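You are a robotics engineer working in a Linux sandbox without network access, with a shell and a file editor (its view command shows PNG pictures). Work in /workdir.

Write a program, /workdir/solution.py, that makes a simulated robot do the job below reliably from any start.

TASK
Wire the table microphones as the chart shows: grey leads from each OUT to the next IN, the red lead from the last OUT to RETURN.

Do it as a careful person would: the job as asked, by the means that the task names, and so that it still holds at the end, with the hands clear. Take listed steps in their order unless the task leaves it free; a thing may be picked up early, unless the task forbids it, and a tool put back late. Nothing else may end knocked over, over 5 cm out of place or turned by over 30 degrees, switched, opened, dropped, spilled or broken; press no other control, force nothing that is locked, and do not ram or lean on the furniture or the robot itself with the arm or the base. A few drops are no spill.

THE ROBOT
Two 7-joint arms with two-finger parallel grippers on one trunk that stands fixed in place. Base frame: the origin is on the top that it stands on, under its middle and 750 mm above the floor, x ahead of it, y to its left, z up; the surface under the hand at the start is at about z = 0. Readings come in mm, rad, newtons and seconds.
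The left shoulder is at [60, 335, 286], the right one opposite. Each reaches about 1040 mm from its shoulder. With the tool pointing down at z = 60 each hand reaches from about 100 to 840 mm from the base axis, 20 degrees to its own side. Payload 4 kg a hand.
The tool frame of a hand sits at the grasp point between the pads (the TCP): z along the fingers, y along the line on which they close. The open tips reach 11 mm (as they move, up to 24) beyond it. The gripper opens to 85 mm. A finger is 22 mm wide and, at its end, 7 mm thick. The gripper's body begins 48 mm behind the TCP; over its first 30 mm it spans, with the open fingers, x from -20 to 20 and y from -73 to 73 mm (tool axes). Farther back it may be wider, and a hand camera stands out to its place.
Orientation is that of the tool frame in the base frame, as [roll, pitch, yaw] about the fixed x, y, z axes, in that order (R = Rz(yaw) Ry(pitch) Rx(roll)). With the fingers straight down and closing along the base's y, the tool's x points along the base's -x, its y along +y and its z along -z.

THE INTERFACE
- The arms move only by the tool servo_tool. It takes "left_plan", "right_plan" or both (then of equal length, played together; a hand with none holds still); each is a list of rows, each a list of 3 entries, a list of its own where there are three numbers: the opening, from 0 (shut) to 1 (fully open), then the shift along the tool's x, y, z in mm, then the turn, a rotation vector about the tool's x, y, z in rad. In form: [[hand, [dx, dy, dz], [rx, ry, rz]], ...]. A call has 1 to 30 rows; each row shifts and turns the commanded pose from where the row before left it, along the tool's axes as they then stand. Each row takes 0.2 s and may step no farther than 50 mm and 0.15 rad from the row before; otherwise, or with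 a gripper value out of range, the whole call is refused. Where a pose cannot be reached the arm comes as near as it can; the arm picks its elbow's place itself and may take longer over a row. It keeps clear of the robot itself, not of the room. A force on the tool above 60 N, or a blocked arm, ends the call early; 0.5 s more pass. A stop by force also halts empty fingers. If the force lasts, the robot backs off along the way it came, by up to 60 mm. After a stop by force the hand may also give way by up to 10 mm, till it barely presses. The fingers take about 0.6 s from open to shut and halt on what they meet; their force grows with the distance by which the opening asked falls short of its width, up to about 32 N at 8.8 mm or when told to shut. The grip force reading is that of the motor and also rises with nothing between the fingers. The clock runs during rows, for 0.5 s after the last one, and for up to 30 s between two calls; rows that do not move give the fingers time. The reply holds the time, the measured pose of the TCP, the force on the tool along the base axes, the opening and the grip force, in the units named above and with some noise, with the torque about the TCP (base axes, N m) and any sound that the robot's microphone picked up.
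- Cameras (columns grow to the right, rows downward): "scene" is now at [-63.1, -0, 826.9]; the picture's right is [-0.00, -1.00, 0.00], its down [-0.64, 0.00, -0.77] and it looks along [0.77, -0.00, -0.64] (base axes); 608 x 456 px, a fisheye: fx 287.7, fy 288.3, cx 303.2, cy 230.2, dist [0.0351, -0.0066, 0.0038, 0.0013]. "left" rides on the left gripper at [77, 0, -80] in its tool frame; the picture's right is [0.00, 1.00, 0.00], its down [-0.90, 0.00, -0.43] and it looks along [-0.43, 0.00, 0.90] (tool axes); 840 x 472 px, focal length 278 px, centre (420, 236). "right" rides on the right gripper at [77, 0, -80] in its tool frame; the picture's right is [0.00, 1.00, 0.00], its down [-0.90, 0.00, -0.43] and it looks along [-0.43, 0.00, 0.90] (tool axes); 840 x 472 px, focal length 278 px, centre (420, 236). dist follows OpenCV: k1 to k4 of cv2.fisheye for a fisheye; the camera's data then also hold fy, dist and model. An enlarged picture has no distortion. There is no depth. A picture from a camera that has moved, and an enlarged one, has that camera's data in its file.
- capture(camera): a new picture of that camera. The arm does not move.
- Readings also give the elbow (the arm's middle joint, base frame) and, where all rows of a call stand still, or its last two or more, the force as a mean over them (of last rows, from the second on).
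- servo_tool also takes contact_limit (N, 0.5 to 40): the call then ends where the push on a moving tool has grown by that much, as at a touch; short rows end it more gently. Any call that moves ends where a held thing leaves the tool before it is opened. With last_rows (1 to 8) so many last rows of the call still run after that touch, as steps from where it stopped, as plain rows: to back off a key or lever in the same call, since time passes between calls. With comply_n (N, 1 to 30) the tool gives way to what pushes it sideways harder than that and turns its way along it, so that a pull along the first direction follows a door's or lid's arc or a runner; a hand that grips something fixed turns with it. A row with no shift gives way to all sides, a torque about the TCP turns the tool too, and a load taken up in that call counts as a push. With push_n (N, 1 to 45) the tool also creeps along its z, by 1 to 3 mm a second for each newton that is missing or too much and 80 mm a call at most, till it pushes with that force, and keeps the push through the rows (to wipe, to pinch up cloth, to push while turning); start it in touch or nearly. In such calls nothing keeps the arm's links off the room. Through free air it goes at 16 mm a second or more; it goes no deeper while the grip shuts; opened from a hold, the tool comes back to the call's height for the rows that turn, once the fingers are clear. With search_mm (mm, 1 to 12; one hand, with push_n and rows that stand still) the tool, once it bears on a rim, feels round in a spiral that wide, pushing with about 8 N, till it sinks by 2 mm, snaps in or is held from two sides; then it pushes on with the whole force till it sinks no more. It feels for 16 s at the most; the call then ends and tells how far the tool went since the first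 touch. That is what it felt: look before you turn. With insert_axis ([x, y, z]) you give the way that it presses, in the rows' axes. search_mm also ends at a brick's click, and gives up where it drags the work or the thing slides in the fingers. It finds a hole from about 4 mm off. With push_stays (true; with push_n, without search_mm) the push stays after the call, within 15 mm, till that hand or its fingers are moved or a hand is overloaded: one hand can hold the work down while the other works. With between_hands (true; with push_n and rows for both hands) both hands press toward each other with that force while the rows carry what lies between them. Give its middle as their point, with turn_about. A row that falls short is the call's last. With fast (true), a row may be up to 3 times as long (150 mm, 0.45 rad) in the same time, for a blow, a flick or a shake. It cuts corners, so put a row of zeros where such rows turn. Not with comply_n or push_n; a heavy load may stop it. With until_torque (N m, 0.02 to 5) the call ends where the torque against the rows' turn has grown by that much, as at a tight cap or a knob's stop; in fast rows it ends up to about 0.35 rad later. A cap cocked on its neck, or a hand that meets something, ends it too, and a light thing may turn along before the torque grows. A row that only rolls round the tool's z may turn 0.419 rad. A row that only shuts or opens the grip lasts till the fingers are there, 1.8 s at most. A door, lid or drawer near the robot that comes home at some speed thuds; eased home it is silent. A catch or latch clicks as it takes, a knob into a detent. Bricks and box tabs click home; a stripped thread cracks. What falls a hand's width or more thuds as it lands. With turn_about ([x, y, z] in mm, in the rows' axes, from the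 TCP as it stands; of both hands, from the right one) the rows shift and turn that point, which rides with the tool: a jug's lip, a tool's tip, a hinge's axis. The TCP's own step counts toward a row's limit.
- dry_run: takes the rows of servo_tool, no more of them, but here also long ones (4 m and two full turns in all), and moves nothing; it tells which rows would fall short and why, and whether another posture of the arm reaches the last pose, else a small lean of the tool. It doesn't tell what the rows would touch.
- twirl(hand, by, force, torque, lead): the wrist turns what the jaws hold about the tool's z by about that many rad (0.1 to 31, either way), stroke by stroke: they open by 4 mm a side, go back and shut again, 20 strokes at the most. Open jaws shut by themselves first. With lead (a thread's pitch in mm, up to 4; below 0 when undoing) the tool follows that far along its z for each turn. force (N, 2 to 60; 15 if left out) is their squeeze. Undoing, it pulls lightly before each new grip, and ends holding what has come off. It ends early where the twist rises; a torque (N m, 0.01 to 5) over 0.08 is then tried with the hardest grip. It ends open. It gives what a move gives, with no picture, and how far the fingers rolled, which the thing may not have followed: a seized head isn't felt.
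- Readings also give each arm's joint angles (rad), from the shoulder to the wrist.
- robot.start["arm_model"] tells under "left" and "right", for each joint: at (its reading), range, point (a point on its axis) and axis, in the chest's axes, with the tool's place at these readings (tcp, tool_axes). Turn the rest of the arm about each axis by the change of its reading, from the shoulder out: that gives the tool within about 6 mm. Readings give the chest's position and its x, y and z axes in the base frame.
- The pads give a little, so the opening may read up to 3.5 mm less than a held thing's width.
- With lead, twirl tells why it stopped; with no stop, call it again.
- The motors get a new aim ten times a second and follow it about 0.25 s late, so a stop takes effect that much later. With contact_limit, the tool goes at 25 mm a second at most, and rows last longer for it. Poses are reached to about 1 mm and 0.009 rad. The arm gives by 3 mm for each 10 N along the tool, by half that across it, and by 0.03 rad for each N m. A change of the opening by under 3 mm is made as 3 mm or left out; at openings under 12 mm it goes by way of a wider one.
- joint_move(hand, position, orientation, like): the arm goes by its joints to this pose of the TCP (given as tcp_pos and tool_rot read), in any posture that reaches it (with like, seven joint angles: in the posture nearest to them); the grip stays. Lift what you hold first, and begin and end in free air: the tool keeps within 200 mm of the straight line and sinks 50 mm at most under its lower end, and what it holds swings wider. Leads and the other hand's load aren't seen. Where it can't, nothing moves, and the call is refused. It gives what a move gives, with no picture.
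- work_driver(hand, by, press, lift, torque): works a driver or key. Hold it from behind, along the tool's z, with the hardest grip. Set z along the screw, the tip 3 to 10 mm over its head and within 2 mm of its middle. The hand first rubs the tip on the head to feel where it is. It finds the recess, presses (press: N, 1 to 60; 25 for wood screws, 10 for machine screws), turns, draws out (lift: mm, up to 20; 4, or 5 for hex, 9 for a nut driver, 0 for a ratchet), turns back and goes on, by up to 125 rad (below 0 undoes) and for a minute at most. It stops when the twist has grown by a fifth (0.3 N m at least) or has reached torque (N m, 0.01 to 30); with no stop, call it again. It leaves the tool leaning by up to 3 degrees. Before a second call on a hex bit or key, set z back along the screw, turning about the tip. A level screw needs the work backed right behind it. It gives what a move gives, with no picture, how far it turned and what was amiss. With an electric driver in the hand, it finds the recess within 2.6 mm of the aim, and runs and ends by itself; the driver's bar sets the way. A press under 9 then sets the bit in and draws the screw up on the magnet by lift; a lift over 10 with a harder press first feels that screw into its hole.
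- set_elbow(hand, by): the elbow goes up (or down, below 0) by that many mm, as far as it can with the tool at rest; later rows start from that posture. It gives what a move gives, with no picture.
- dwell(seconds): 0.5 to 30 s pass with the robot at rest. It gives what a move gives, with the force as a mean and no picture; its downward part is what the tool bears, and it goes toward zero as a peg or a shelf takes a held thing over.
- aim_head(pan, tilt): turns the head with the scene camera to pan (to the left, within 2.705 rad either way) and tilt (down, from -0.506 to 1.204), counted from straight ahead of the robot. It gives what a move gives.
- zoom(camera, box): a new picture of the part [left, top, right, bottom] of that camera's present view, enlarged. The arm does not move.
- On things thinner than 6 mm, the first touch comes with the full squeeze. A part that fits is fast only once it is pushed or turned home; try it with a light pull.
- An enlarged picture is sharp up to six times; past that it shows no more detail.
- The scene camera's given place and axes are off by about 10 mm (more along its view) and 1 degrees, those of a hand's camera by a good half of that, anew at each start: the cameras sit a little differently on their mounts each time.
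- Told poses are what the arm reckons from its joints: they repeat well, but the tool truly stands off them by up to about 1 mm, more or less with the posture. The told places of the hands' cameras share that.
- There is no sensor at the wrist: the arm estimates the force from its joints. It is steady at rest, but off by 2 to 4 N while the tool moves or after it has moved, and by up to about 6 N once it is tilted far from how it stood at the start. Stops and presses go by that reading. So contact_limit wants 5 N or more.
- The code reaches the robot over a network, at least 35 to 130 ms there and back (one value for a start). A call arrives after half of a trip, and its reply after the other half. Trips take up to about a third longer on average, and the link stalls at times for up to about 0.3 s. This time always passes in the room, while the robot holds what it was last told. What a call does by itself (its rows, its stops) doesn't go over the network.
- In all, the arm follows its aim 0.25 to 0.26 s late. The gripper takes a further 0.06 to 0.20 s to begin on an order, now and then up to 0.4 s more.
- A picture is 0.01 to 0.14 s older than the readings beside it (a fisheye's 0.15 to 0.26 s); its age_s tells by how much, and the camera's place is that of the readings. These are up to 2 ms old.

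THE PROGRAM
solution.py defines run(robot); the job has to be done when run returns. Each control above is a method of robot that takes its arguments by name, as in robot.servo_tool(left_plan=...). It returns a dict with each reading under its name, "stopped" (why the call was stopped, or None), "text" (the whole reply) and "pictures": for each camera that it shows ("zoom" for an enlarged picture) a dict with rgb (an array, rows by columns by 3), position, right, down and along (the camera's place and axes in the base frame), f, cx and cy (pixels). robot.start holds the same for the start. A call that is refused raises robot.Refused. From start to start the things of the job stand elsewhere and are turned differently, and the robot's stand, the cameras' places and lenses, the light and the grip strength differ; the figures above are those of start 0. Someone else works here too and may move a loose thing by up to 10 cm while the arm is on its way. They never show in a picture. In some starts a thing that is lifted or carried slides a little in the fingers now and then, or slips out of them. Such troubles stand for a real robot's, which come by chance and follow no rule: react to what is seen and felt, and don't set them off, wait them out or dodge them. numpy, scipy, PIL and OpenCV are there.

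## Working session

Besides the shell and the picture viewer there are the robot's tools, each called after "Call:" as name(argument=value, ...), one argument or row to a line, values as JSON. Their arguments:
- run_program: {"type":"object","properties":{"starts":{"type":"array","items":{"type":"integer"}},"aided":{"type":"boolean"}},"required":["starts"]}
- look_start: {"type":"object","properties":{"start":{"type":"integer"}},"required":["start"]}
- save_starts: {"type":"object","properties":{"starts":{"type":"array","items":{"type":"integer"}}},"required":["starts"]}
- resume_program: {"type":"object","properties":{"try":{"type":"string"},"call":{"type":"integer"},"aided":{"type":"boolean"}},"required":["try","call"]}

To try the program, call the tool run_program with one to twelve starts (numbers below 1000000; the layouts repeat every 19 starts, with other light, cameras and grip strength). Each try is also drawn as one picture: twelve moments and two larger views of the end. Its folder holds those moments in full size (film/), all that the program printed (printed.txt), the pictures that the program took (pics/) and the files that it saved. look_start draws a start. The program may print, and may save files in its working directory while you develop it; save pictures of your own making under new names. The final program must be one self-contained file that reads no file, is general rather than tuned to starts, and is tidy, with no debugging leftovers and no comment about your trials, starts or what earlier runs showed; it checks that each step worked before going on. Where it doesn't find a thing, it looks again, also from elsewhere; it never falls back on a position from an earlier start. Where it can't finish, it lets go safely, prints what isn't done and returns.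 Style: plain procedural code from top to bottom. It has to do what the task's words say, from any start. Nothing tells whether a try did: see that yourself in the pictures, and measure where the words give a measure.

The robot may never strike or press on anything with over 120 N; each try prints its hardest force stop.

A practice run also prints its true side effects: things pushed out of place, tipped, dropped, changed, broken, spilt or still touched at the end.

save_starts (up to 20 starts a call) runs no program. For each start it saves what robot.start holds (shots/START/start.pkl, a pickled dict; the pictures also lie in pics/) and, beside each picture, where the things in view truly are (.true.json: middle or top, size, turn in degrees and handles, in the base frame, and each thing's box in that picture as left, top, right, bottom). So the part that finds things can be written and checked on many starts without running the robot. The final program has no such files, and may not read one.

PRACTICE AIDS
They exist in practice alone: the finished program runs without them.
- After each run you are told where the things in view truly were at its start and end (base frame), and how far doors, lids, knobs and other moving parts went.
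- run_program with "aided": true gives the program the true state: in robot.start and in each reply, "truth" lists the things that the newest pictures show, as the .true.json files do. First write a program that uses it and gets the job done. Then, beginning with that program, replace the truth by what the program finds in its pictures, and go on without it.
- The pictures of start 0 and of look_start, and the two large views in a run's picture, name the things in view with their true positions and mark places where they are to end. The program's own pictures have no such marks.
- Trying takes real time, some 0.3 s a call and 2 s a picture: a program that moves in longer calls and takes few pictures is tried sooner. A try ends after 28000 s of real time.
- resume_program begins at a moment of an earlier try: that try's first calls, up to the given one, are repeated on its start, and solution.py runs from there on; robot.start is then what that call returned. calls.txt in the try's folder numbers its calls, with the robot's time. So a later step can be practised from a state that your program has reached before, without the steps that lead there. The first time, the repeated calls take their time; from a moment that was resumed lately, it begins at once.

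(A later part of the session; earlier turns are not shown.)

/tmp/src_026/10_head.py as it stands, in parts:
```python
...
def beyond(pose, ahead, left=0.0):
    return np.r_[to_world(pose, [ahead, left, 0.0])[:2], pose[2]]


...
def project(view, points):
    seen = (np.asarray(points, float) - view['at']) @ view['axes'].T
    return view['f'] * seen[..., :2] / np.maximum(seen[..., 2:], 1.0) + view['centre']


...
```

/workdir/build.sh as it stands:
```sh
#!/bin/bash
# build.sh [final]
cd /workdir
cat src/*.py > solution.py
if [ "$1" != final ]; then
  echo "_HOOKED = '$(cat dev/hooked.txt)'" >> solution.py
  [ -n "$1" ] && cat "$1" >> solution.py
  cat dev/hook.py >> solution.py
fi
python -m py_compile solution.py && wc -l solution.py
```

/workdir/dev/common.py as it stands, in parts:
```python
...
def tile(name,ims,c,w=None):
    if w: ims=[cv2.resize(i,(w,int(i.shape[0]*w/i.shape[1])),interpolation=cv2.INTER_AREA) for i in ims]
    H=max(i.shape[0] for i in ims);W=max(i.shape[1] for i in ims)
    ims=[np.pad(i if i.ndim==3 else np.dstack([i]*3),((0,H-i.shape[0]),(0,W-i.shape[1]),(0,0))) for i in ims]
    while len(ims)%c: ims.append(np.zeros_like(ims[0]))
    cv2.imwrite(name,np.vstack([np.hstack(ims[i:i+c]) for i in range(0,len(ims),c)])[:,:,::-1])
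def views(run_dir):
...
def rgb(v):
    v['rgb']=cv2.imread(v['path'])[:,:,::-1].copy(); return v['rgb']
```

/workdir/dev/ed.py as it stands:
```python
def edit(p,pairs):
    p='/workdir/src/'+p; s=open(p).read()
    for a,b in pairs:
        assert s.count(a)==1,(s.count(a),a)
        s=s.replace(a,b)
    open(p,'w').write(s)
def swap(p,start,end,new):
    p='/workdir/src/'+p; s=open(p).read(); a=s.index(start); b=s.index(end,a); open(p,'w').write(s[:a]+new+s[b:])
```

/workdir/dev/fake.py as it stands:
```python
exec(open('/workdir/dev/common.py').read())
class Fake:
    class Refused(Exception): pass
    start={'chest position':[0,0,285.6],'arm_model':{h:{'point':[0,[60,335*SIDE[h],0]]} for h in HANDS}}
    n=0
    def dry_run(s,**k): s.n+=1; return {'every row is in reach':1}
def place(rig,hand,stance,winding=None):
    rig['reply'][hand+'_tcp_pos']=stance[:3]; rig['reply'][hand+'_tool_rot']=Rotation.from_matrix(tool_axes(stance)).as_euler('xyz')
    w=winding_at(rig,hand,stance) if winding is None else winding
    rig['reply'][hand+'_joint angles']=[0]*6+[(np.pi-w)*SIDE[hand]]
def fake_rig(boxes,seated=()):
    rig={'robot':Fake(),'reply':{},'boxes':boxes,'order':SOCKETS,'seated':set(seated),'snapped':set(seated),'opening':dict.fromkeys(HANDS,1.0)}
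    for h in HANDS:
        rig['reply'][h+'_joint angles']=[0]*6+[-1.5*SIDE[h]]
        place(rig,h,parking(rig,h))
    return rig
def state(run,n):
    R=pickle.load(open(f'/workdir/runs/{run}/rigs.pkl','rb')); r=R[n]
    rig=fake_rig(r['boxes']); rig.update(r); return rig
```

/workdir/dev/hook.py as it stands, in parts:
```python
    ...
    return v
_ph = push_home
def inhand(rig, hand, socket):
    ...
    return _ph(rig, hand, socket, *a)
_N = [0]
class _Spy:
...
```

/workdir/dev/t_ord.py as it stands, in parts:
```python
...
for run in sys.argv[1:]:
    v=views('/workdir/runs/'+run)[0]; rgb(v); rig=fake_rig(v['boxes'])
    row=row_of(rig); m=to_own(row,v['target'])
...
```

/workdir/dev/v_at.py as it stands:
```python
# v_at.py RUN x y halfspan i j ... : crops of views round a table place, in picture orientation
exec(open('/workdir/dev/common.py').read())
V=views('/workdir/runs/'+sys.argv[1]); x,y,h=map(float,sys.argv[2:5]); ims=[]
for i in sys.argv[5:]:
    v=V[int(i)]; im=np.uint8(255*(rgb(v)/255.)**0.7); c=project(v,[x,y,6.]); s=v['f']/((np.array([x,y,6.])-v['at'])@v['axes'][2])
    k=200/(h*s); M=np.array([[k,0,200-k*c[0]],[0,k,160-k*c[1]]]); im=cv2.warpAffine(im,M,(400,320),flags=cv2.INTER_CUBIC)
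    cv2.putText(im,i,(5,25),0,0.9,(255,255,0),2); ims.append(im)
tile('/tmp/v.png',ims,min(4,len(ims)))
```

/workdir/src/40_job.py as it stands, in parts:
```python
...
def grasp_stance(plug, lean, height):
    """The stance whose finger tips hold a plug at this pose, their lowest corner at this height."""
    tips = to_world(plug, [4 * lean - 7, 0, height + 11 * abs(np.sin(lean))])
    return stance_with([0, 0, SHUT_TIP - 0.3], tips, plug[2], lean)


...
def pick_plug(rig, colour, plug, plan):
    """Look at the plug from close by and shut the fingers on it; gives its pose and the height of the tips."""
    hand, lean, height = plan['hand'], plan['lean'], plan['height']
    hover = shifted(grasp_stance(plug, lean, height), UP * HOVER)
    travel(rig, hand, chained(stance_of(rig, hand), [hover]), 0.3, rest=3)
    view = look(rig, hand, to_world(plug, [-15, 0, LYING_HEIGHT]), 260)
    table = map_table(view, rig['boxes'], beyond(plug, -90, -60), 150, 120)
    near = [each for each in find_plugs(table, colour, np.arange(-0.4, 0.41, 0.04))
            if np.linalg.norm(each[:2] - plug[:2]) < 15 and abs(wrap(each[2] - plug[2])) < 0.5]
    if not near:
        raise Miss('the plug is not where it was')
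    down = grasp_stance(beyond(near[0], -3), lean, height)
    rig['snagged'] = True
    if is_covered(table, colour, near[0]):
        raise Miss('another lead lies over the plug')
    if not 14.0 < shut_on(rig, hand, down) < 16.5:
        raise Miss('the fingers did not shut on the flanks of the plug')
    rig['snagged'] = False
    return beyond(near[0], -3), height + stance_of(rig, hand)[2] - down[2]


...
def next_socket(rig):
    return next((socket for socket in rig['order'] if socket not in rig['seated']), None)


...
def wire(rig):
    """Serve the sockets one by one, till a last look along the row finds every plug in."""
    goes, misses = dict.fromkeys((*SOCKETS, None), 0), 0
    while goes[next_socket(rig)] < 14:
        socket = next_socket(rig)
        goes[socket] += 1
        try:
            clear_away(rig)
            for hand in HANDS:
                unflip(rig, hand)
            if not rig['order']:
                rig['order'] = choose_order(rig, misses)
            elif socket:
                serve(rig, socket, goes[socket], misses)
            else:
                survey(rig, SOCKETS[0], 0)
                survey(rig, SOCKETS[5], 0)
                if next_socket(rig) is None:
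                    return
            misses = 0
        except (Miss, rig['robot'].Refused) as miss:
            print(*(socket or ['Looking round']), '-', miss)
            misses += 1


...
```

View /tmp/v.png

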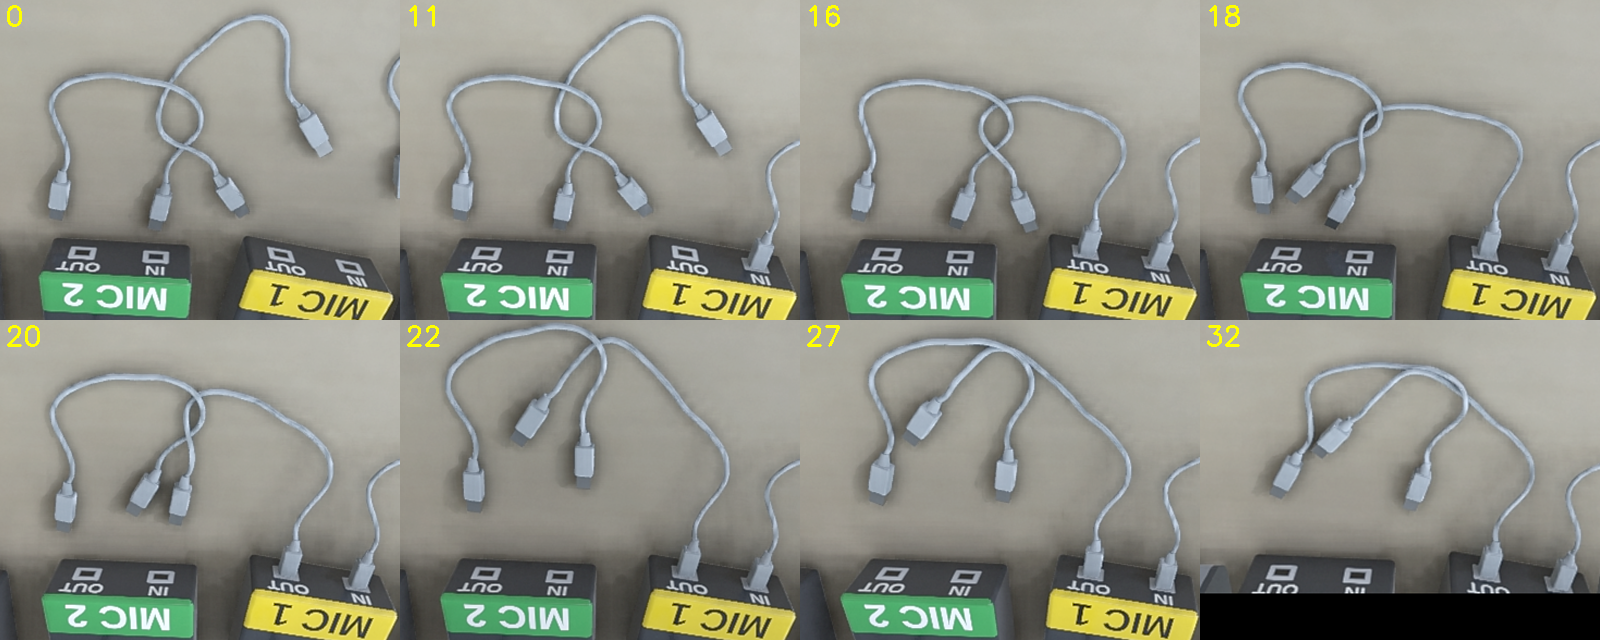

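```bash
cd /workdir; cat > /tmp/e.py <<'E'
exec(open('dev/ed.py').read())
edit('40_job.py',[("    down = grasp_stance(beyond(near[0], -3), lean, height)\n","    plug = beyond(near[0], -3)\n    down = grasp_stance(plug, lean, height)\n"),
("    return beyond(near[0], -3), height + stance_of","    return plug, height + stance_of"),
("while goes[next_socket(rig)] < 14:","while goes[next_socket(rig)] < 22:")])
s=open('dev/hook.py').read()
a=s.index('_ph = push_home'); b=s.index('_N = [0]')
open('dev/hook.py','w').write(s[:a]+s[b:])
E
python /tmp/e.py; ./build.sh
```

```text
1394 solution.py
```

Call:
run_program(
  starts=[19,21,25,29,30,34,36,54],
)

```text
start 19: the program ran to its end; ended at 408 s after 257 calls; force stops 0; side effects: none; picture: runs/029_start19/film.png
truly, at the start (base frame, mm): short grey lead middle [541.0, 98.0, 3.0]; grey plug middle [591.0, 24.0, 7.0], turned -176.0 degrees; grey plug middle [501.0, 18.0, 7.0], turned -176.0 degrees; short grey lead middle [387.0, 139.0, 3.0]; grey plug middle [466.0, 96.0, 7.0], turned -149.0 degrees; grey plug middle [389.0, 49.0, 7.0], turned -149.0 degrees; short grey lead middle [200.0, 137.0, 3.0]; grey plug middle [243.0, 61.0, 7.0], turned -178.0 degrees; grey plug middle [153.0, 58.0, 7.0], turned -178.0 degrees; long red lead middle [459.0, 207.0, 2.0]; red plug middle [754.0, 43.0, 7.0], turned 172.0 degrees; red plug middle [130.0, 131.0, 7.0], turned 172.0 degrees; yellow table microphone middle [467.0, -134.0, 126.0], turned 172.0 degrees; wiring chart middle [376.0, -333.0, 133.0], turned 179.0 degrees; green table microphone middle [296.0, -133.0, 126.0], turned 179.0 degrees; control unit middle [671.0, -149.0, 39.0], turned -170.0 degrees
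truly, at the end (base frame, mm): short grey lead middle [570.0, 13.0, 21.0]; grey plug middle [619.0, -81.0, 30.0], turned -170.0 degrees; grey plug middle [512.0, -45.0, 30.0], turned 173.0 degrees; short grey lead middle [393.0, 38.0, 20.0]; grey plug middle [447.0, -37.0, 30.0], turned 173.0 degrees; grey plug middle [331.0, -39.0, 30.0], turned 179.0 degrees; short grey lead middle [233.0, 39.0, 20.0]; grey plug middle [264.0, -38.0, 30.0], turned 179.0 degrees; grey plug middle [182.0, -37.0, 30.0], turned 174.0 degrees; long red lead middle [427.0, 109.0, 7.0]; red plug middle [698.0, -67.0, 30.0], turned -170.0 degrees; red plug middle [116.0, -30.0, 30.0], turned 173.0 degrees; wiring chart middle [376.0, -333.0, 133.0], turned 179.0 degrees; yellow table microphone middle [467.0, -134.0, 126.0], turned 173.0 degrees; green table microphone middle [296.0, -133.0, 126.0], turned 179.0 degrees
All eight plugs are in.
real 351 cpu 62

start 21: the program ran to its end; ended at 540 s after 299 calls; force stops 0; side effects: none; picture: runs/029_start21/film.png
truly, at the start (base frame, mm): short grey lead middle [227.0, 162.0, 3.0]; grey plug middle [278.0, 235.0, 7.0], turned -65.0 degrees; grey plug middle [316.0, 153.0, 7.0], turned -65.0 degrees; short grey lead middle [233.0, 18.0, 3.0]; grey plug middle [314.0, 56.0, 7.0], turned -95.0 degrees; grey plug middle [306.0, -34.0, 7.0], turned -95.0 degrees; short grey lead middle [172.0, -191.0, 3.0]; grey plug middle [254.0, -156.0, 7.0], turned -97.0 degrees; grey plug middle [244.0, -245.0, 7.0], turned -97.0 degrees; long red lead middle [328.0, -108.0, 4.0]; red plug middle [360.0, 210.0, 7.0], turned -85.0 degrees; red plug middle [418.0, -417.0, 7.0], turned -85.0 degrees; green table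 microphone middle [488.0, -147.0, 126.0], turned -90.0 degrees; control unit middle [488.0, 225.0, 39.0], turned -80.0 degrees; blue table microphone middle [488.0, -322.0, 126.0], turned -89.0 degrees; yellow table microphone middle [477.0, 24.0, 126.0], turned -95.0 degrees
truly, at the end (base frame, mm): short grey lead middle [327.0, 124.0, 21.0]; grey plug middle [420.0, 173.0, 30.0], turned -80.0 degrees; grey plug middle [387.0, 65.0, 30.0], turned -95.0 degrees; short grey lead middle [312.0, -58.0, 20.0]; grey plug middle [381.0, 0.0, 30.0], turned -95.0 degrees; grey plug middle [395.0, -115.0, 30.0], turned -90.0 degrees; short grey lead middle [318.0, -237.0, 21.0]; grey plug middle [396.0, -181.0, 30.0], turned -89.0 degrees; grey plug middle [394.0, -291.0, 30.0], turned -90.0 degrees; long red lead middle [326.0, -78.0, 11.0]; red plug middle [406.0, 251.0, 30.0], turned -80.0 degrees; red plug middle [395.0, -357.0, 30.0], turned -89.0 degrees; blue table microphone middle [489.0, -322.0, 126.0], turned -89.0 degrees; control unit middle [489.0, 225.0, 39.0], turned -80.0 degrees; grooved post middle [430.0, 515.0, 114.0], turned 90.0 degrees; green table microphone middle [489.0, -147.0, 126.0], turned -89.0 degrees
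All eight plugs are in.
real 422 cpu 64

start 25: the program ran to its end; ended at 400 s after 234 calls; force stops 0; side effects: none; picture: runs/029_start25/film.png
truly, at the start (base frame, mm): short grey lead middle [583.0, 114.0, 3.0]; grey plug middle [618.0, 32.0, 7.0], turned 173.0 degrees; grey plug middle [529.0, 43.0, 7.0], turned 173.0 degrees; short grey lead middle [452.0, 141.0, 4.0]; grey plug middle [454.0, 49.0, 7.0], turned 153.0 degrees; grey plug middle [378.0, 97.0, 7.0], turned 153.0 degrees; short grey lead middle [258.0, 80.0, 3.0]; grey plug middle [300.0, 1.0, 7.0], turned 178.0 degrees; grey plug middle [210.0, 5.0, 7.0], turned 178.0 degrees; long red lead middle [383.0, 159.0, 3.0]; red plug middle [687.0, 17.0, 7.0], turned 176.0 degrees; red plug middle [58.0, 58.0, 7.0], turned 176.0 degrees; yellow table microphone middle [475.0, -151.0, 126.0], turned 176.0 degrees; green table microphone middle [320.0, -131.0, 126.0], turned -177.0 degrees; wiring chart middle [400.0, -335.0, 133.0], turned 180.0 degrees; control unit middle [645.0, -129.0, 39.0], turned -175.0 degrees
truly, at the end (base frame, mm): short grey lead middle [556.0, 20.0, 20.0]; grey plug middle [600.0, -56.0, 30.0], turned -175.0 degrees; grey plug middle [514.0, -59.0, 30.0], turned 177.0 degrees; short grey lead middle [403.0, 30.0, 15.0]; grey plug middle [448.0, -55.0, 30.0], turned 176.0 degrees; grey plug middle [349.0, -36.0, 30.0], turned -178.0 degrees; short grey lead middle [231.0, 36.0, 20.0]; grey plug middle [283.0, -39.0, 30.0], turned -177.0 degrees; grey plug middle [182.0, -43.0, 30.0], turned 179.0 degrees; long red lead middle [368.0, 75.0, 8.0]; red plug middle [679.0, -49.0, 30.0], turned -175.0 degrees; red plug middle [116.0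, -41.0, 30.0], turned 179.0 degrees; wiring chart middle [400.0, -335.0, 133.0], turned 180.0 degrees; yellow table microphone middle [475.0, -151.0, 126.0], turned 176.0 degrees; green table microphone middle [320.0, -131.0, 126.0], turned -177.0 degrees
All eight plugs are in.
real 345 cpu 54

start 29: the program ran to its end; ended at 442 s after 320 calls; force stops 0; side effects: none; picture: runs/029_start29/film.png
truly, at the start (base frame, mm): short grey lead middle [529.0, 96.0, 5.0]; grey plug middle [593.0, 34.0, 7.0], turned -157.0 degrees; grey plug middle [510.0, -1.0, 7.0], turned -157.0 degrees; short grey lead middle [440.0, 173.0, 3.0]; grey plug middle [474.0, 91.0, 7.0], turned 172.0 degrees; grey plug middle [385.0, 102.0, 7.0], turned 172.0 degrees; short grey lead middle [278.0, 162.0, 4.0]; grey plug middle [295.0, 74.0, 7.0], turned 161.0 degrees; grey plug middle [210.0, 104.0, 7.0], turned 162.0 degrees; long red lead middle [479.0, 99.0, 2.0]; red plug middle [787.0, -39.0, 7.0], turned 177.0 degrees; red plug middle [158.0, -5.0, 7.0], turned 177.0 degrees; wiring chart middle [405.0, -334.0, 133.0], turned -179.0 degrees; yellow table microphone middle [470.0, -141.0, 126.0], turned 172.0 degrees; green table microphone middle [303.0, -138.0, 126.0], turned 180.0 degrees; control unit middle [668.0, -127.0, 39.0], turned 179.0 degrees
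truly, at the end (base frame, mm): short grey lead middle [586.0, 30.0, 22.0]; grey plug middle [630.0, -50.0, 30.0], turned 179.0 degrees; grey plug middle [516.0, -52.0, 30.0], turned 172.0 degrees; short grey lead middle [400.0, 33.0, 20.0]; grey plug middle [450.0, -43.0, 30.0], turned 172.0 degrees; grey plug middle [336.0, -43.0, 30.0], turned -180.0 degrees; short grey lead middle [179.0, -8.0, 30.0]; grey plug middle [269.0, -44.0, 30.0], turned -179.0 degrees; grey plug middle [176.0, -59.0, 30.0], turned 178.0 degrees; long red lead middle [438.0, 77.0, 7.0]; red plug middle [710.0, -52.0, 30.0], turned 179.0 degrees; red plug middle [112.0, -52.0, 30.0], turned 172.0 degrees; wiring chart middle [405.0, -334.0, 133.0], turned -179.0 degrees; yellow table microphone middle [471.0, -141.0, 126.0], turned 172.0 degrees; green table microphone middle [303.0, -138.0, 126.0], turned -180.0 degrees
All eight plugs are in.
real 419 cpu 69

start 30: the program ran to its end; ended at 909 s after 524 calls; force stops 0; side effects: none; picture: runs/029_start30/film.png
truly, at the start (base frame, mm): short grey lead middle [217.0, 106.0, 4.0]; grey plug middle [279.0, 166.0, 7.0], turned -82.0 degrees; grey plug middle [309.0, 57.0, 7.0], turned -97.0 degrees; short grey lead middle [247.0, -37.0, 5.0]; grey plug middle [324.0, 10.0, 7.0], turned -88.0 degrees; grey plug middle [325.0, -84.0, 7.0], turned -91.0 degrees; short grey lead middle [237.0, -161.0, 6.0]; grey plug middle [324.0, -132.0, 7.0], turned -99.0 degrees; grey plug middle [303.0, -218.0, 7.0], turned -99.0 degrees; long red lead middle [265.0, 30.0, 2.0]; red plug middle [416.0, 333.0, 7.0], turned -95.0 degrees; red plug middle [363.0, -295.0, 7.0], turned -95.0 degrees; green table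 microphone middle [483.0, -122.0, 126.0], turned -94.0 degrees; blue table microphone middle [492.0, -297.0, 126.0], turned -93.0 degrees; control unit middle [462.0, 221.0, 39.0], turned -90.0 degrees; yellow table microphone middle [496.0, 31.0, 126.0], turned -90.0 degrees
truly, at the end (base frame, mm): short grey lead middle [320.0, 116.0, 20.0]; grey plug middle [386.0, 181.0, 30.0], turned -88.0 degrees; grey plug middle [408.0, 55.0, 30.0], turned -86.0 degrees; short grey lead middle [326.0, -45.0, 20.0]; grey plug middle [413.0, -11.0, 30.0], turned -86.0 degrees; grey plug middle [393.0, -85.0, 30.0], turned -92.0 degrees; short grey lead middle [319.0, -204.0, 21.0]; grey plug middle [390.0, -151.0, 30.0], turned -93.0 degrees; grey plug middle [401.0, -261.0, 30.0], turned -93.0 degrees; long red lead middle [270.0, -15.0, 7.0]; red plug middle [385.0, 261.0, 30.0], turned -90.0 degrees; red plug middle [398.0, -327.0, 30.0], turned -92.0 degrees; blue table microphone middle [494.0, -298.0, 126.0], turned -92.0 degrees; control unit middle [462.0, 221.0, 39.0], turned -90.0 degrees; grooved post middle [430.0, 515.0, 114.0], turned 90.0 degrees; green table microphone middle [486.0, -122.0, 126.0], turned -92.0 degrees
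MIC 1 OUT - the plug did not snap in
MIC 1 OUT - a plug has come out of its socket
All eight plugs are in.
real 643 cpu 130

start 34: the program ran to its end; ended at 505 s after 268 calls; force stops 0; side effects: none; picture: runs/029_start34/film.png
truly, at the start (base frame, mm): short grey lead middle [272.0, 95.0, 3.0]; grey plug middle [346.0, 126.0, 7.0], turned -86.0 degrees; grey plug middle [353.0, 37.0, 7.0], turned -88.0 degrees; short grey lead middle [188.0, 2.0, 3.0]; grey plug middle [274.0, 31.0, 7.0], turned -102.0 degrees; grey plug middle [252.0, -61.0, 7.0], turned -104.0 degrees; short grey lead middle [232.0, -207.0, 5.0]; grey plug middle [305.0, -178.0, 7.0], turned -103.0 degrees; grey plug middle [311.0, -255.0, 7.0], turned -94.0 degrees; long red lead middle [234.0, -93.0, 3.0]; red plug middle [346.0, 224.0, 7.0], turned -88.0 degrees; red plug middle [360.0, -406.0, 7.0], turned -91.0 degrees; green table microphone middle [478.0, -146.0, 126.0], turned -96.0 degrees; blue table microphone middle [485.0, -311.0, 126.0], turned -85.0 degrees; control unit middle [471.0, 204.0, 39.0], turned -99.0 degrees; yellow table microphone middle [493.0, 31.0, 126.0], turned -91.0 degrees
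truly, at the end (base frame, mm): short grey lead middle [320.0, 142.0, 21.0]; grey plug middle [389.0, 176.0, 30.0], turned -99.0 degrees; grey plug middle [400.0, 67.0, 30.0], turned -92.0 degrees; short grey lead middle [320.0, -46.0, 16.0]; grey plug middle [398.0, 1.0, 30.0], turned -92.0 degrees; grey plug middle [394.0, -108.0, 30.0], turned -95.0 degrees; short grey lead middle [314.0, -231.0, 21.0]; grey plug middle [391.0, -175.0, 30.0], turned -93.0 degrees; grey plug middle [390.0, -287.0, 30.0], turned -86.0 degrees; long red lead middle [288.0, -66.0, 8.0]; red plug middle [402.0, 256.0, 30.0], turned -99.0 degrees; red plug middle [396.0, -352.0, 30.0], turned -85.0 degrees; blue table microphone middle [486.0, -311.0, 126.0], turned -85.0 degrees; control unit middle [471.0, 204.0, 39.0], turned -99.0 degrees; green table microphone middle [487.0, -146.0, 126.0], turned -93.0 degrees; grooved post middle [430.0, 515.0, 114.0], turned 90.0 degrees
All eight plugs are in.
real 429 cpu 60

start 36: the program ran to its end; ended at 576 s after 336 calls; force stops 0; side effects: none; picture: runs/029_start36/film.png
truly, at the start (base frame, mm): short grey lead middle [257.0, 156.0, 3.0]; grey plug middle [340.0, 188.0, 7.0], turned -99.0 degrees; grey plug middle [326.0, 99.0, 7.0], turned -99.0 degrees; short grey lead middle [244.0, -58.0, 3.0]; grey plug middle [297.0, 15.0, 7.0], turned -66.0 degrees; grey plug middle [333.0, -68.0, 7.0], turned -66.0 degrees; short grey lead middle [199.0, -203.0, 3.0]; grey plug middle [264.0, -142.0, 7.0], turned -77.0 degrees; grey plug middle [284.0, -230.0, 7.0], turned -77.0 degrees; long red lead middle [181.0, -66.0, 2.0]; red plug middle [317.0, 243.0, 7.0], turned -93.0 degrees; red plug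 middle [288.0, -386.0, 7.0], turned -93.0 degrees; control unit middle [455.0, 223.0, 39.0], turned -88.0 degrees; yellow table microphone middle [484.0, 23.0, 126.0], turned -92.0 degrees; green table microphone middle [488.0, -147.0, 126.0], turned -90.0 degrees; blue table microphone middle [474.0, -297.0, 126.0], turned -87.0 degrees
truly, at the end (base frame, mm): short grey lead middle [314.0, 113.0, 19.0]; grey plug middle [380.0, 180.0, 30.0], turned -88.0 degrees; grey plug middle [398.0, 54.0, 30.0], turned -90.0 degrees; short grey lead middle [320.0, -64.0, 20.0]; grey plug middle [398.0, -12.0, 30.0], turned -90.0 degrees; grey plug middle [395.0, -116.0, 30.0], turned -89.0 degrees; short grey lead middle [310.0, -224.0, 21.0]; grey plug middle [396.0, -181.0, 30.0], turned -89.0 degrees; grey plug middle [378.0, -269.0, 30.0], turned -88.0 degrees; long red lead middle [228.0, -51.0, 7.0]; red plug middle [377.0, 260.0, 30.0], turned -88.0 degrees; red plug middle [381.0, -334.0, 30.0], turned -87.0 degrees; blue table microphone middle [474.0, -297.0, 126.0], turned -87.0 degrees; control unit middle [455.0, 223.0, 39.0], turned -88.0 degrees; green table microphone middle [489.0, -147.0, 126.0], turned -89.0 degrees; grooved post middle [430.0, 515.0, 114.0], turned 90.0 degrees
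MIC 1 OUT - the plug did not snap in
All eight plugs are in.
real 446 cpu 70

start 54: the program ran to its end; ended at 728 s after 397 calls; force stops 0; side effects: none; picture: runs/029_start54/film.png
truly, at the start (base frame, mm): short grey lead middle [571.0, 117.0, 3.0]; grey plug middle [633.0, 52.0, 7.0], turned -166.0 degrees; grey plug middle [545.0, 31.0, 7.0], turned -166.0 degrees; short grey lead middle [380.0, 91.0, 4.0]; grey plug middle [460.0, 62.0, 7.0], turned -141.0 degrees; grey plug middle [399.0, 0.0, 7.0], turned -141.0 degrees; short grey lead middle [306.0, 63.0, 4.0]; grey plug middle [337.0, -16.0, 7.0], turned 169.0 degrees; grey plug middle [248.0, -11.0, 7.0], turned 170.0 degrees; long red lead middle [523.0, 205.0, 2.0]; red plug middle [805.0, 18.0, 7.0], turned 168.0 degrees; red plug middle [190.0, 154.0, 7.0], turned 168.0 degrees; green table microphone middle [303.0, -138.0, 126.0], turned 180.0 degrees; yellow table microphone middle [469.0, -132.0, 126.0], turned 172.0 degrees; wiring chart middle [405.0, -337.0, 133.0], turned -179.0 degrees; blue table microphone middle [116.0, -148.0, 126.0], turned 176.0 degrees
truly, at the end (base frame, mm): short grey lead middle [565.0, 37.0, 14.0]; grey plug middle [619.0, -35.0, 30.0], turned -174.0 degrees; grey plug middle [515.0, -43.0, 30.0], turned 172.0 degrees; short grey lead middle [528.0, 46.0, 13.0]; grey plug middle [451.0, -33.0, 30.0], turned 168.0 degrees; grey plug middle [482.0, 40.0, 7.0], turned 120.0 degrees; short grey lead middle [498.0, 116.0, 4.0]; grey plug middle [460.0, 48.0, 7.0], turned 116.0 degrees; grey plug middle [408.0, 100.0, 7.0], turned 125.0 degrees; long red lead middle [523.0, 205.0, 2.0]; red plug middle [805.0, 18.0, 7.0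], turned 168.0 degrees; red plug middle [190.0, 154.0, 7.0], turned 168.0 degrees; wiring chart middle [405.0, -337.0, 133.0], turned -179.0 degrees; yellow table microphone middle [469.0, -132.0, 126.0], turned 172.0 degrees; green table microphone middle [303.0, -138.0, 126.0], turned -180.0 degrees
MIC 2 IN - the plug is not where it was
MIC 2 IN - the fingers met something on the way down
MIC 2 IN - the plug is not where it was
MIC 2 IN - the fingers met something on the way down
MIC 2 IN - the plug is not where it was
MIC 2 IN - the plug is not where it was
MIC 2 IN - the plug is not where it was
MIC 2 IN - the plug is not where it was
MIC 2 IN - the plug is not where it was
MIC 2 IN - the plug is not where it was
MIC 2 IN - the plug is not where it was
MIC 2 IN - the plug is not where it was
MIC 2 IN - the plug is not where it was
MIC 2 IN - the plug is not where it was
Not plugged in: MIC 2 IN, MIC 2 OUT, MIC 3 IN, MIC 3 OUT, CONTROL RETURN
real 608 cpu 178
```

```bash
cd /workdir; awk '/> serve \(MIC 2,IN\) 1 /{c=1} c' runs/029_start54/log.txt | grep "> serve\|look.*survey\|< choose_plug\|> pull\|> shift\|MISS" | grep -v "< serve"| cut -c1-120 | head -60;  python dev/v_at.py 029_start54 410 50 170 $(awk '/> serve \(MIC 2,IN\) 1 /{c=1} c' runs/029_start54/log.txt | grep "look.*survey" | awk '{print $2}' | head -12)
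```

```text
> serve (MIC 2,IN) 1 0
  look 13 survey call 98
  < choose_plug ([389.8 -14.78 -1.18],[381.7 8.28 1.91 380.9 11.16 1.86 ..],False)
  > shift_plug grey [334.8 -16.84 -1.88]
> serve (MIC 2,IN) 2 0
  look 15 survey call 112
  < choose_plug ([313.1 -22.39 -2.06],[328.3 3.13 0.88 330.2 5.45 0.88 ..],False)
  > shift_plug grey [313.1 -22.39 -2.06]
> serve (MIC 2,IN) 3 0
  look 17 survey call 129
  < choose_plug ([352.8 6.95 -1.71],[359.1 35.55 1.23 359.9 38.43 1.28 ..],False)
  > pull_cable
> serve (MIC 2,IN) 4 0
  look 18 survey call 140
  < choose_plug (None,[386.2 69.06 7.92 386 72.05 7.92 ..],False)
  > pull_cable
> serve (MIC 2,IN) 5 0
  look 19 survey call 154
  < choose_plug (None,[400.6 138.7 6.02 403.5 138 5.97 ..],False)
  > pull_cable
> serve (MIC 2,IN) 6 0
  look 20 survey call 165
  < choose_plug (None,[638.7 34.98 1.82 638 37.88 1.82 ..],False)
  > pull_cable
> serve (MIC 2,IN) 7 0
  look 21 survey call 178
  < choose_plug ([485.1 115.9 1.26],[475.1 91.6 3.65 472.3 90.55 3.5 ..],True)
  > shift_plug grey [485.1 115.9 1.26]
    < pick_plug MISS the plug is not where it was
  < shift_plug MISS the plug is not where it was
> serve (MIC 2,IN) 8 1
  look 23 survey call 189
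  < choose_plug ([445.7 45.33 -2.23],[462.6 66.35 0.76 464.8 68.42 0.76 ..],False)
  > shift_plug grey [445.7 45.33 -2.23]
    < pick_plug MISS the fingers met something on the way down
  < shift_plug MISS the fingers met something on the way down
> serve (MIC 2,IN) 9 2
  look 25 survey call 203
  < choose_plug ([478.4 104.6 -2.23],[494.1 124.1 0.16 497.1 124.1 0.01 ..],True)
  > pull_cable
> serve (MIC 2,IN) 10 0
  look 26 survey call 217
  < choose_plug ([533.6 72.67 0.91],[517.1 53.35 4.05 515.3 50.9 4.1 ..],True)
  > shift_plug grey [533.6 72.67 0.91]
    < pick_plug MISS the plug is not where it was
  < shift_plug MISS the plug is not where it was
> serve (MIC 2,IN) 11 1
  look 28 survey call 229
  < choose_plug ([457.9 45.87 -2.58],[478.8 58.22 0.56 481.3 59.81 0.56 ..],True)
  < pick_plug MISS the fingers met something on the way down
> serve (MIC 2,IN) 12 2
  look 32 survey call 250
  < choose_plug ([533.5 73.61 0.91],[518.9 54.27 4.05 517.1 51.9 4.05 ..],True)
  > pull_cable
> serve (MIC 2,IN) 13 0
  look 33 survey call 261
  < choose_plug ([530.5 72.5 0.91],[514 53.16 4.05 512.3 50.7 4.1 ..],True)
  > shift_plug grey [530.5 72.5 0.91]
    < pick_plug MISS the plug is not where it was
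  < shift_plug MISS the plug is not where it was
```

View /tmp/v.png

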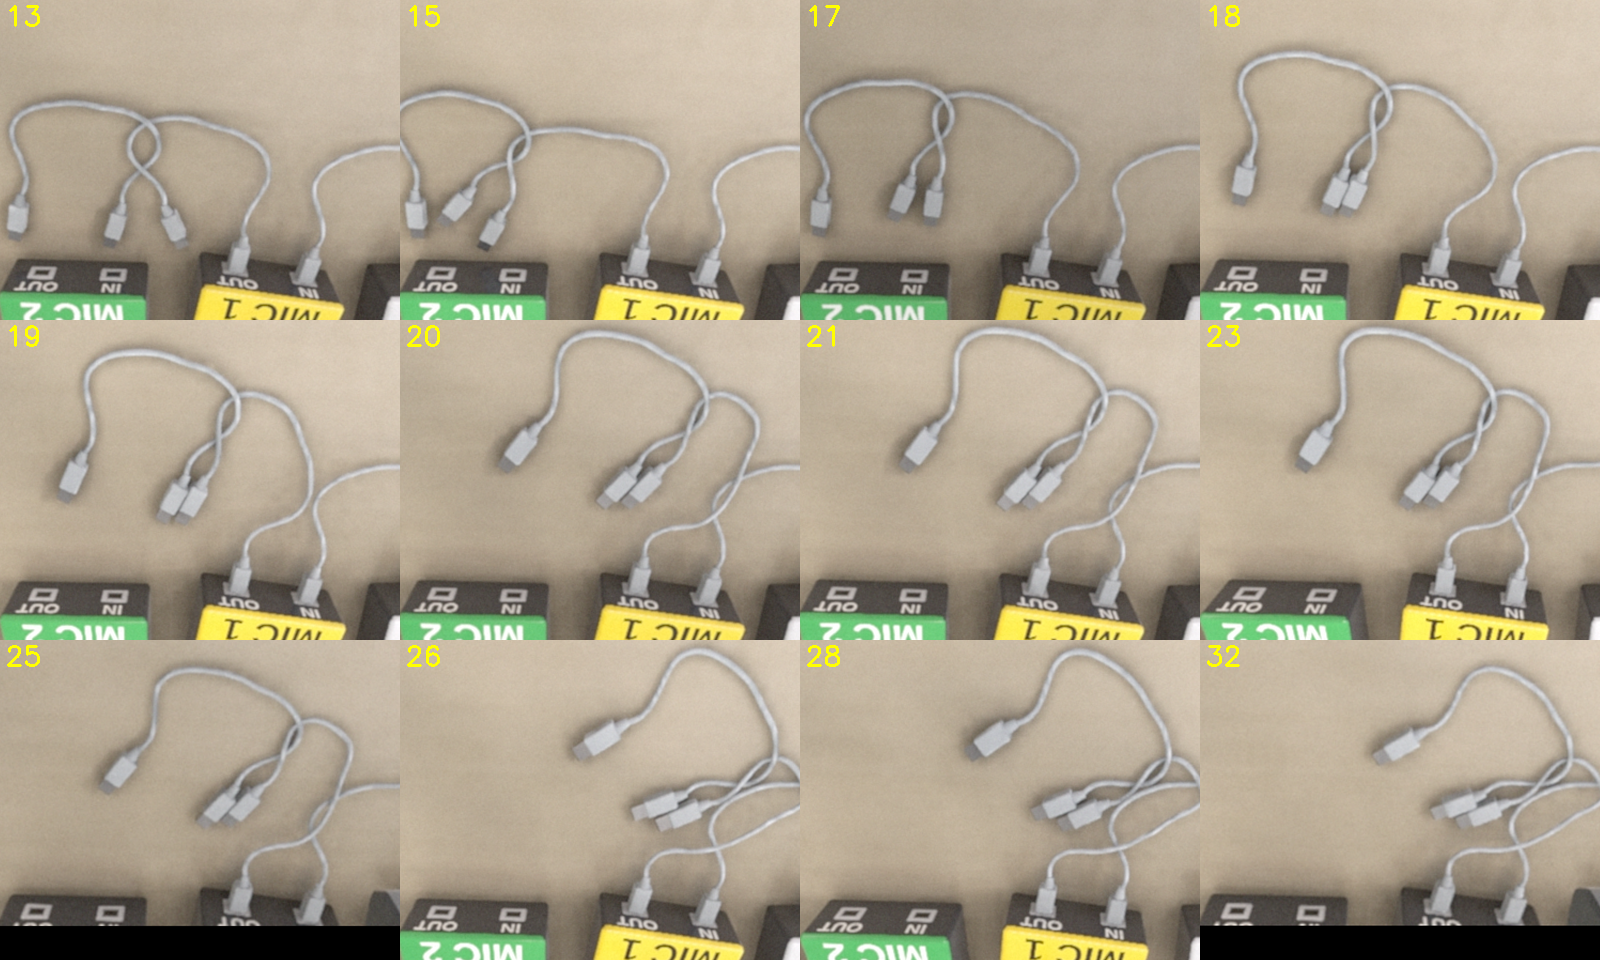

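```bash
cd /workdir; cat > /tmp/a.py <<'E'
exec(open('/workdir/dev/common.py').read())
ims=[]
for run,idx in (('029_start54',(0,13,14)),('026_start35',(0,16,17)),('025_start35',(0,)),('023_start16',(0,))):
  V=views('/workdir/runs/'+run)
  for i in idx:
    v=V[i]; im=np.uint8(255*(rgb(v)/255.)**0.9); p=np.array([365,55,6.]); c=project(v,p); s=v['f']/((p-v['at'])@v['axes'][2])
    k=200/(60*s); M=np.array([[k,0,200-k*c[0]],[0,k,220-k*c[1]]]); im=cv2.warpAffine(im,M,(400,440),flags=cv2.INTER_CUBIC)
    cv2.putText(im,'%s:%d %.1f'%(run[-2:],i,s),(5,25),0,0.9,(255,255,0),2); ims.append(im)
tile('/tmp/v.png',ims,4)
E
python /tmp/a.py; cat dev/t_ord.py
```

```text
exec(open('/workdir/dev/fake.py').read())
import time
for run in sys.argv[1:]:
    v=views('/workdir/runs/'+run)[0]; rgb(v); rig=fake_rig(v['boxes'])
    row=row_of(rig); m=to_own(row,v['target'])
    table=map_table(v,rig['boxes'],beyond(row,m[0]-200,m[1]-350),420,700)
    plugs=loose_plugs(rig,'grey',table,v)
    offset = (np.mean([along_row(rig, plug) for plug in plugs]) - np.mean([along_row(rig, seat_of(rig, socket)) for socket in SOCKETS[:6]]))
    runs = [cable_of(table, 'grey', plug, 100)[:, :2] for plug in plugs]
    print(run,len(plugs),round(offset),np.sort([np.linalg.norm(one[:, None] - two, axis=-1).min() for one, two in itertools.combinations(runs, 2)])[:3])
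```

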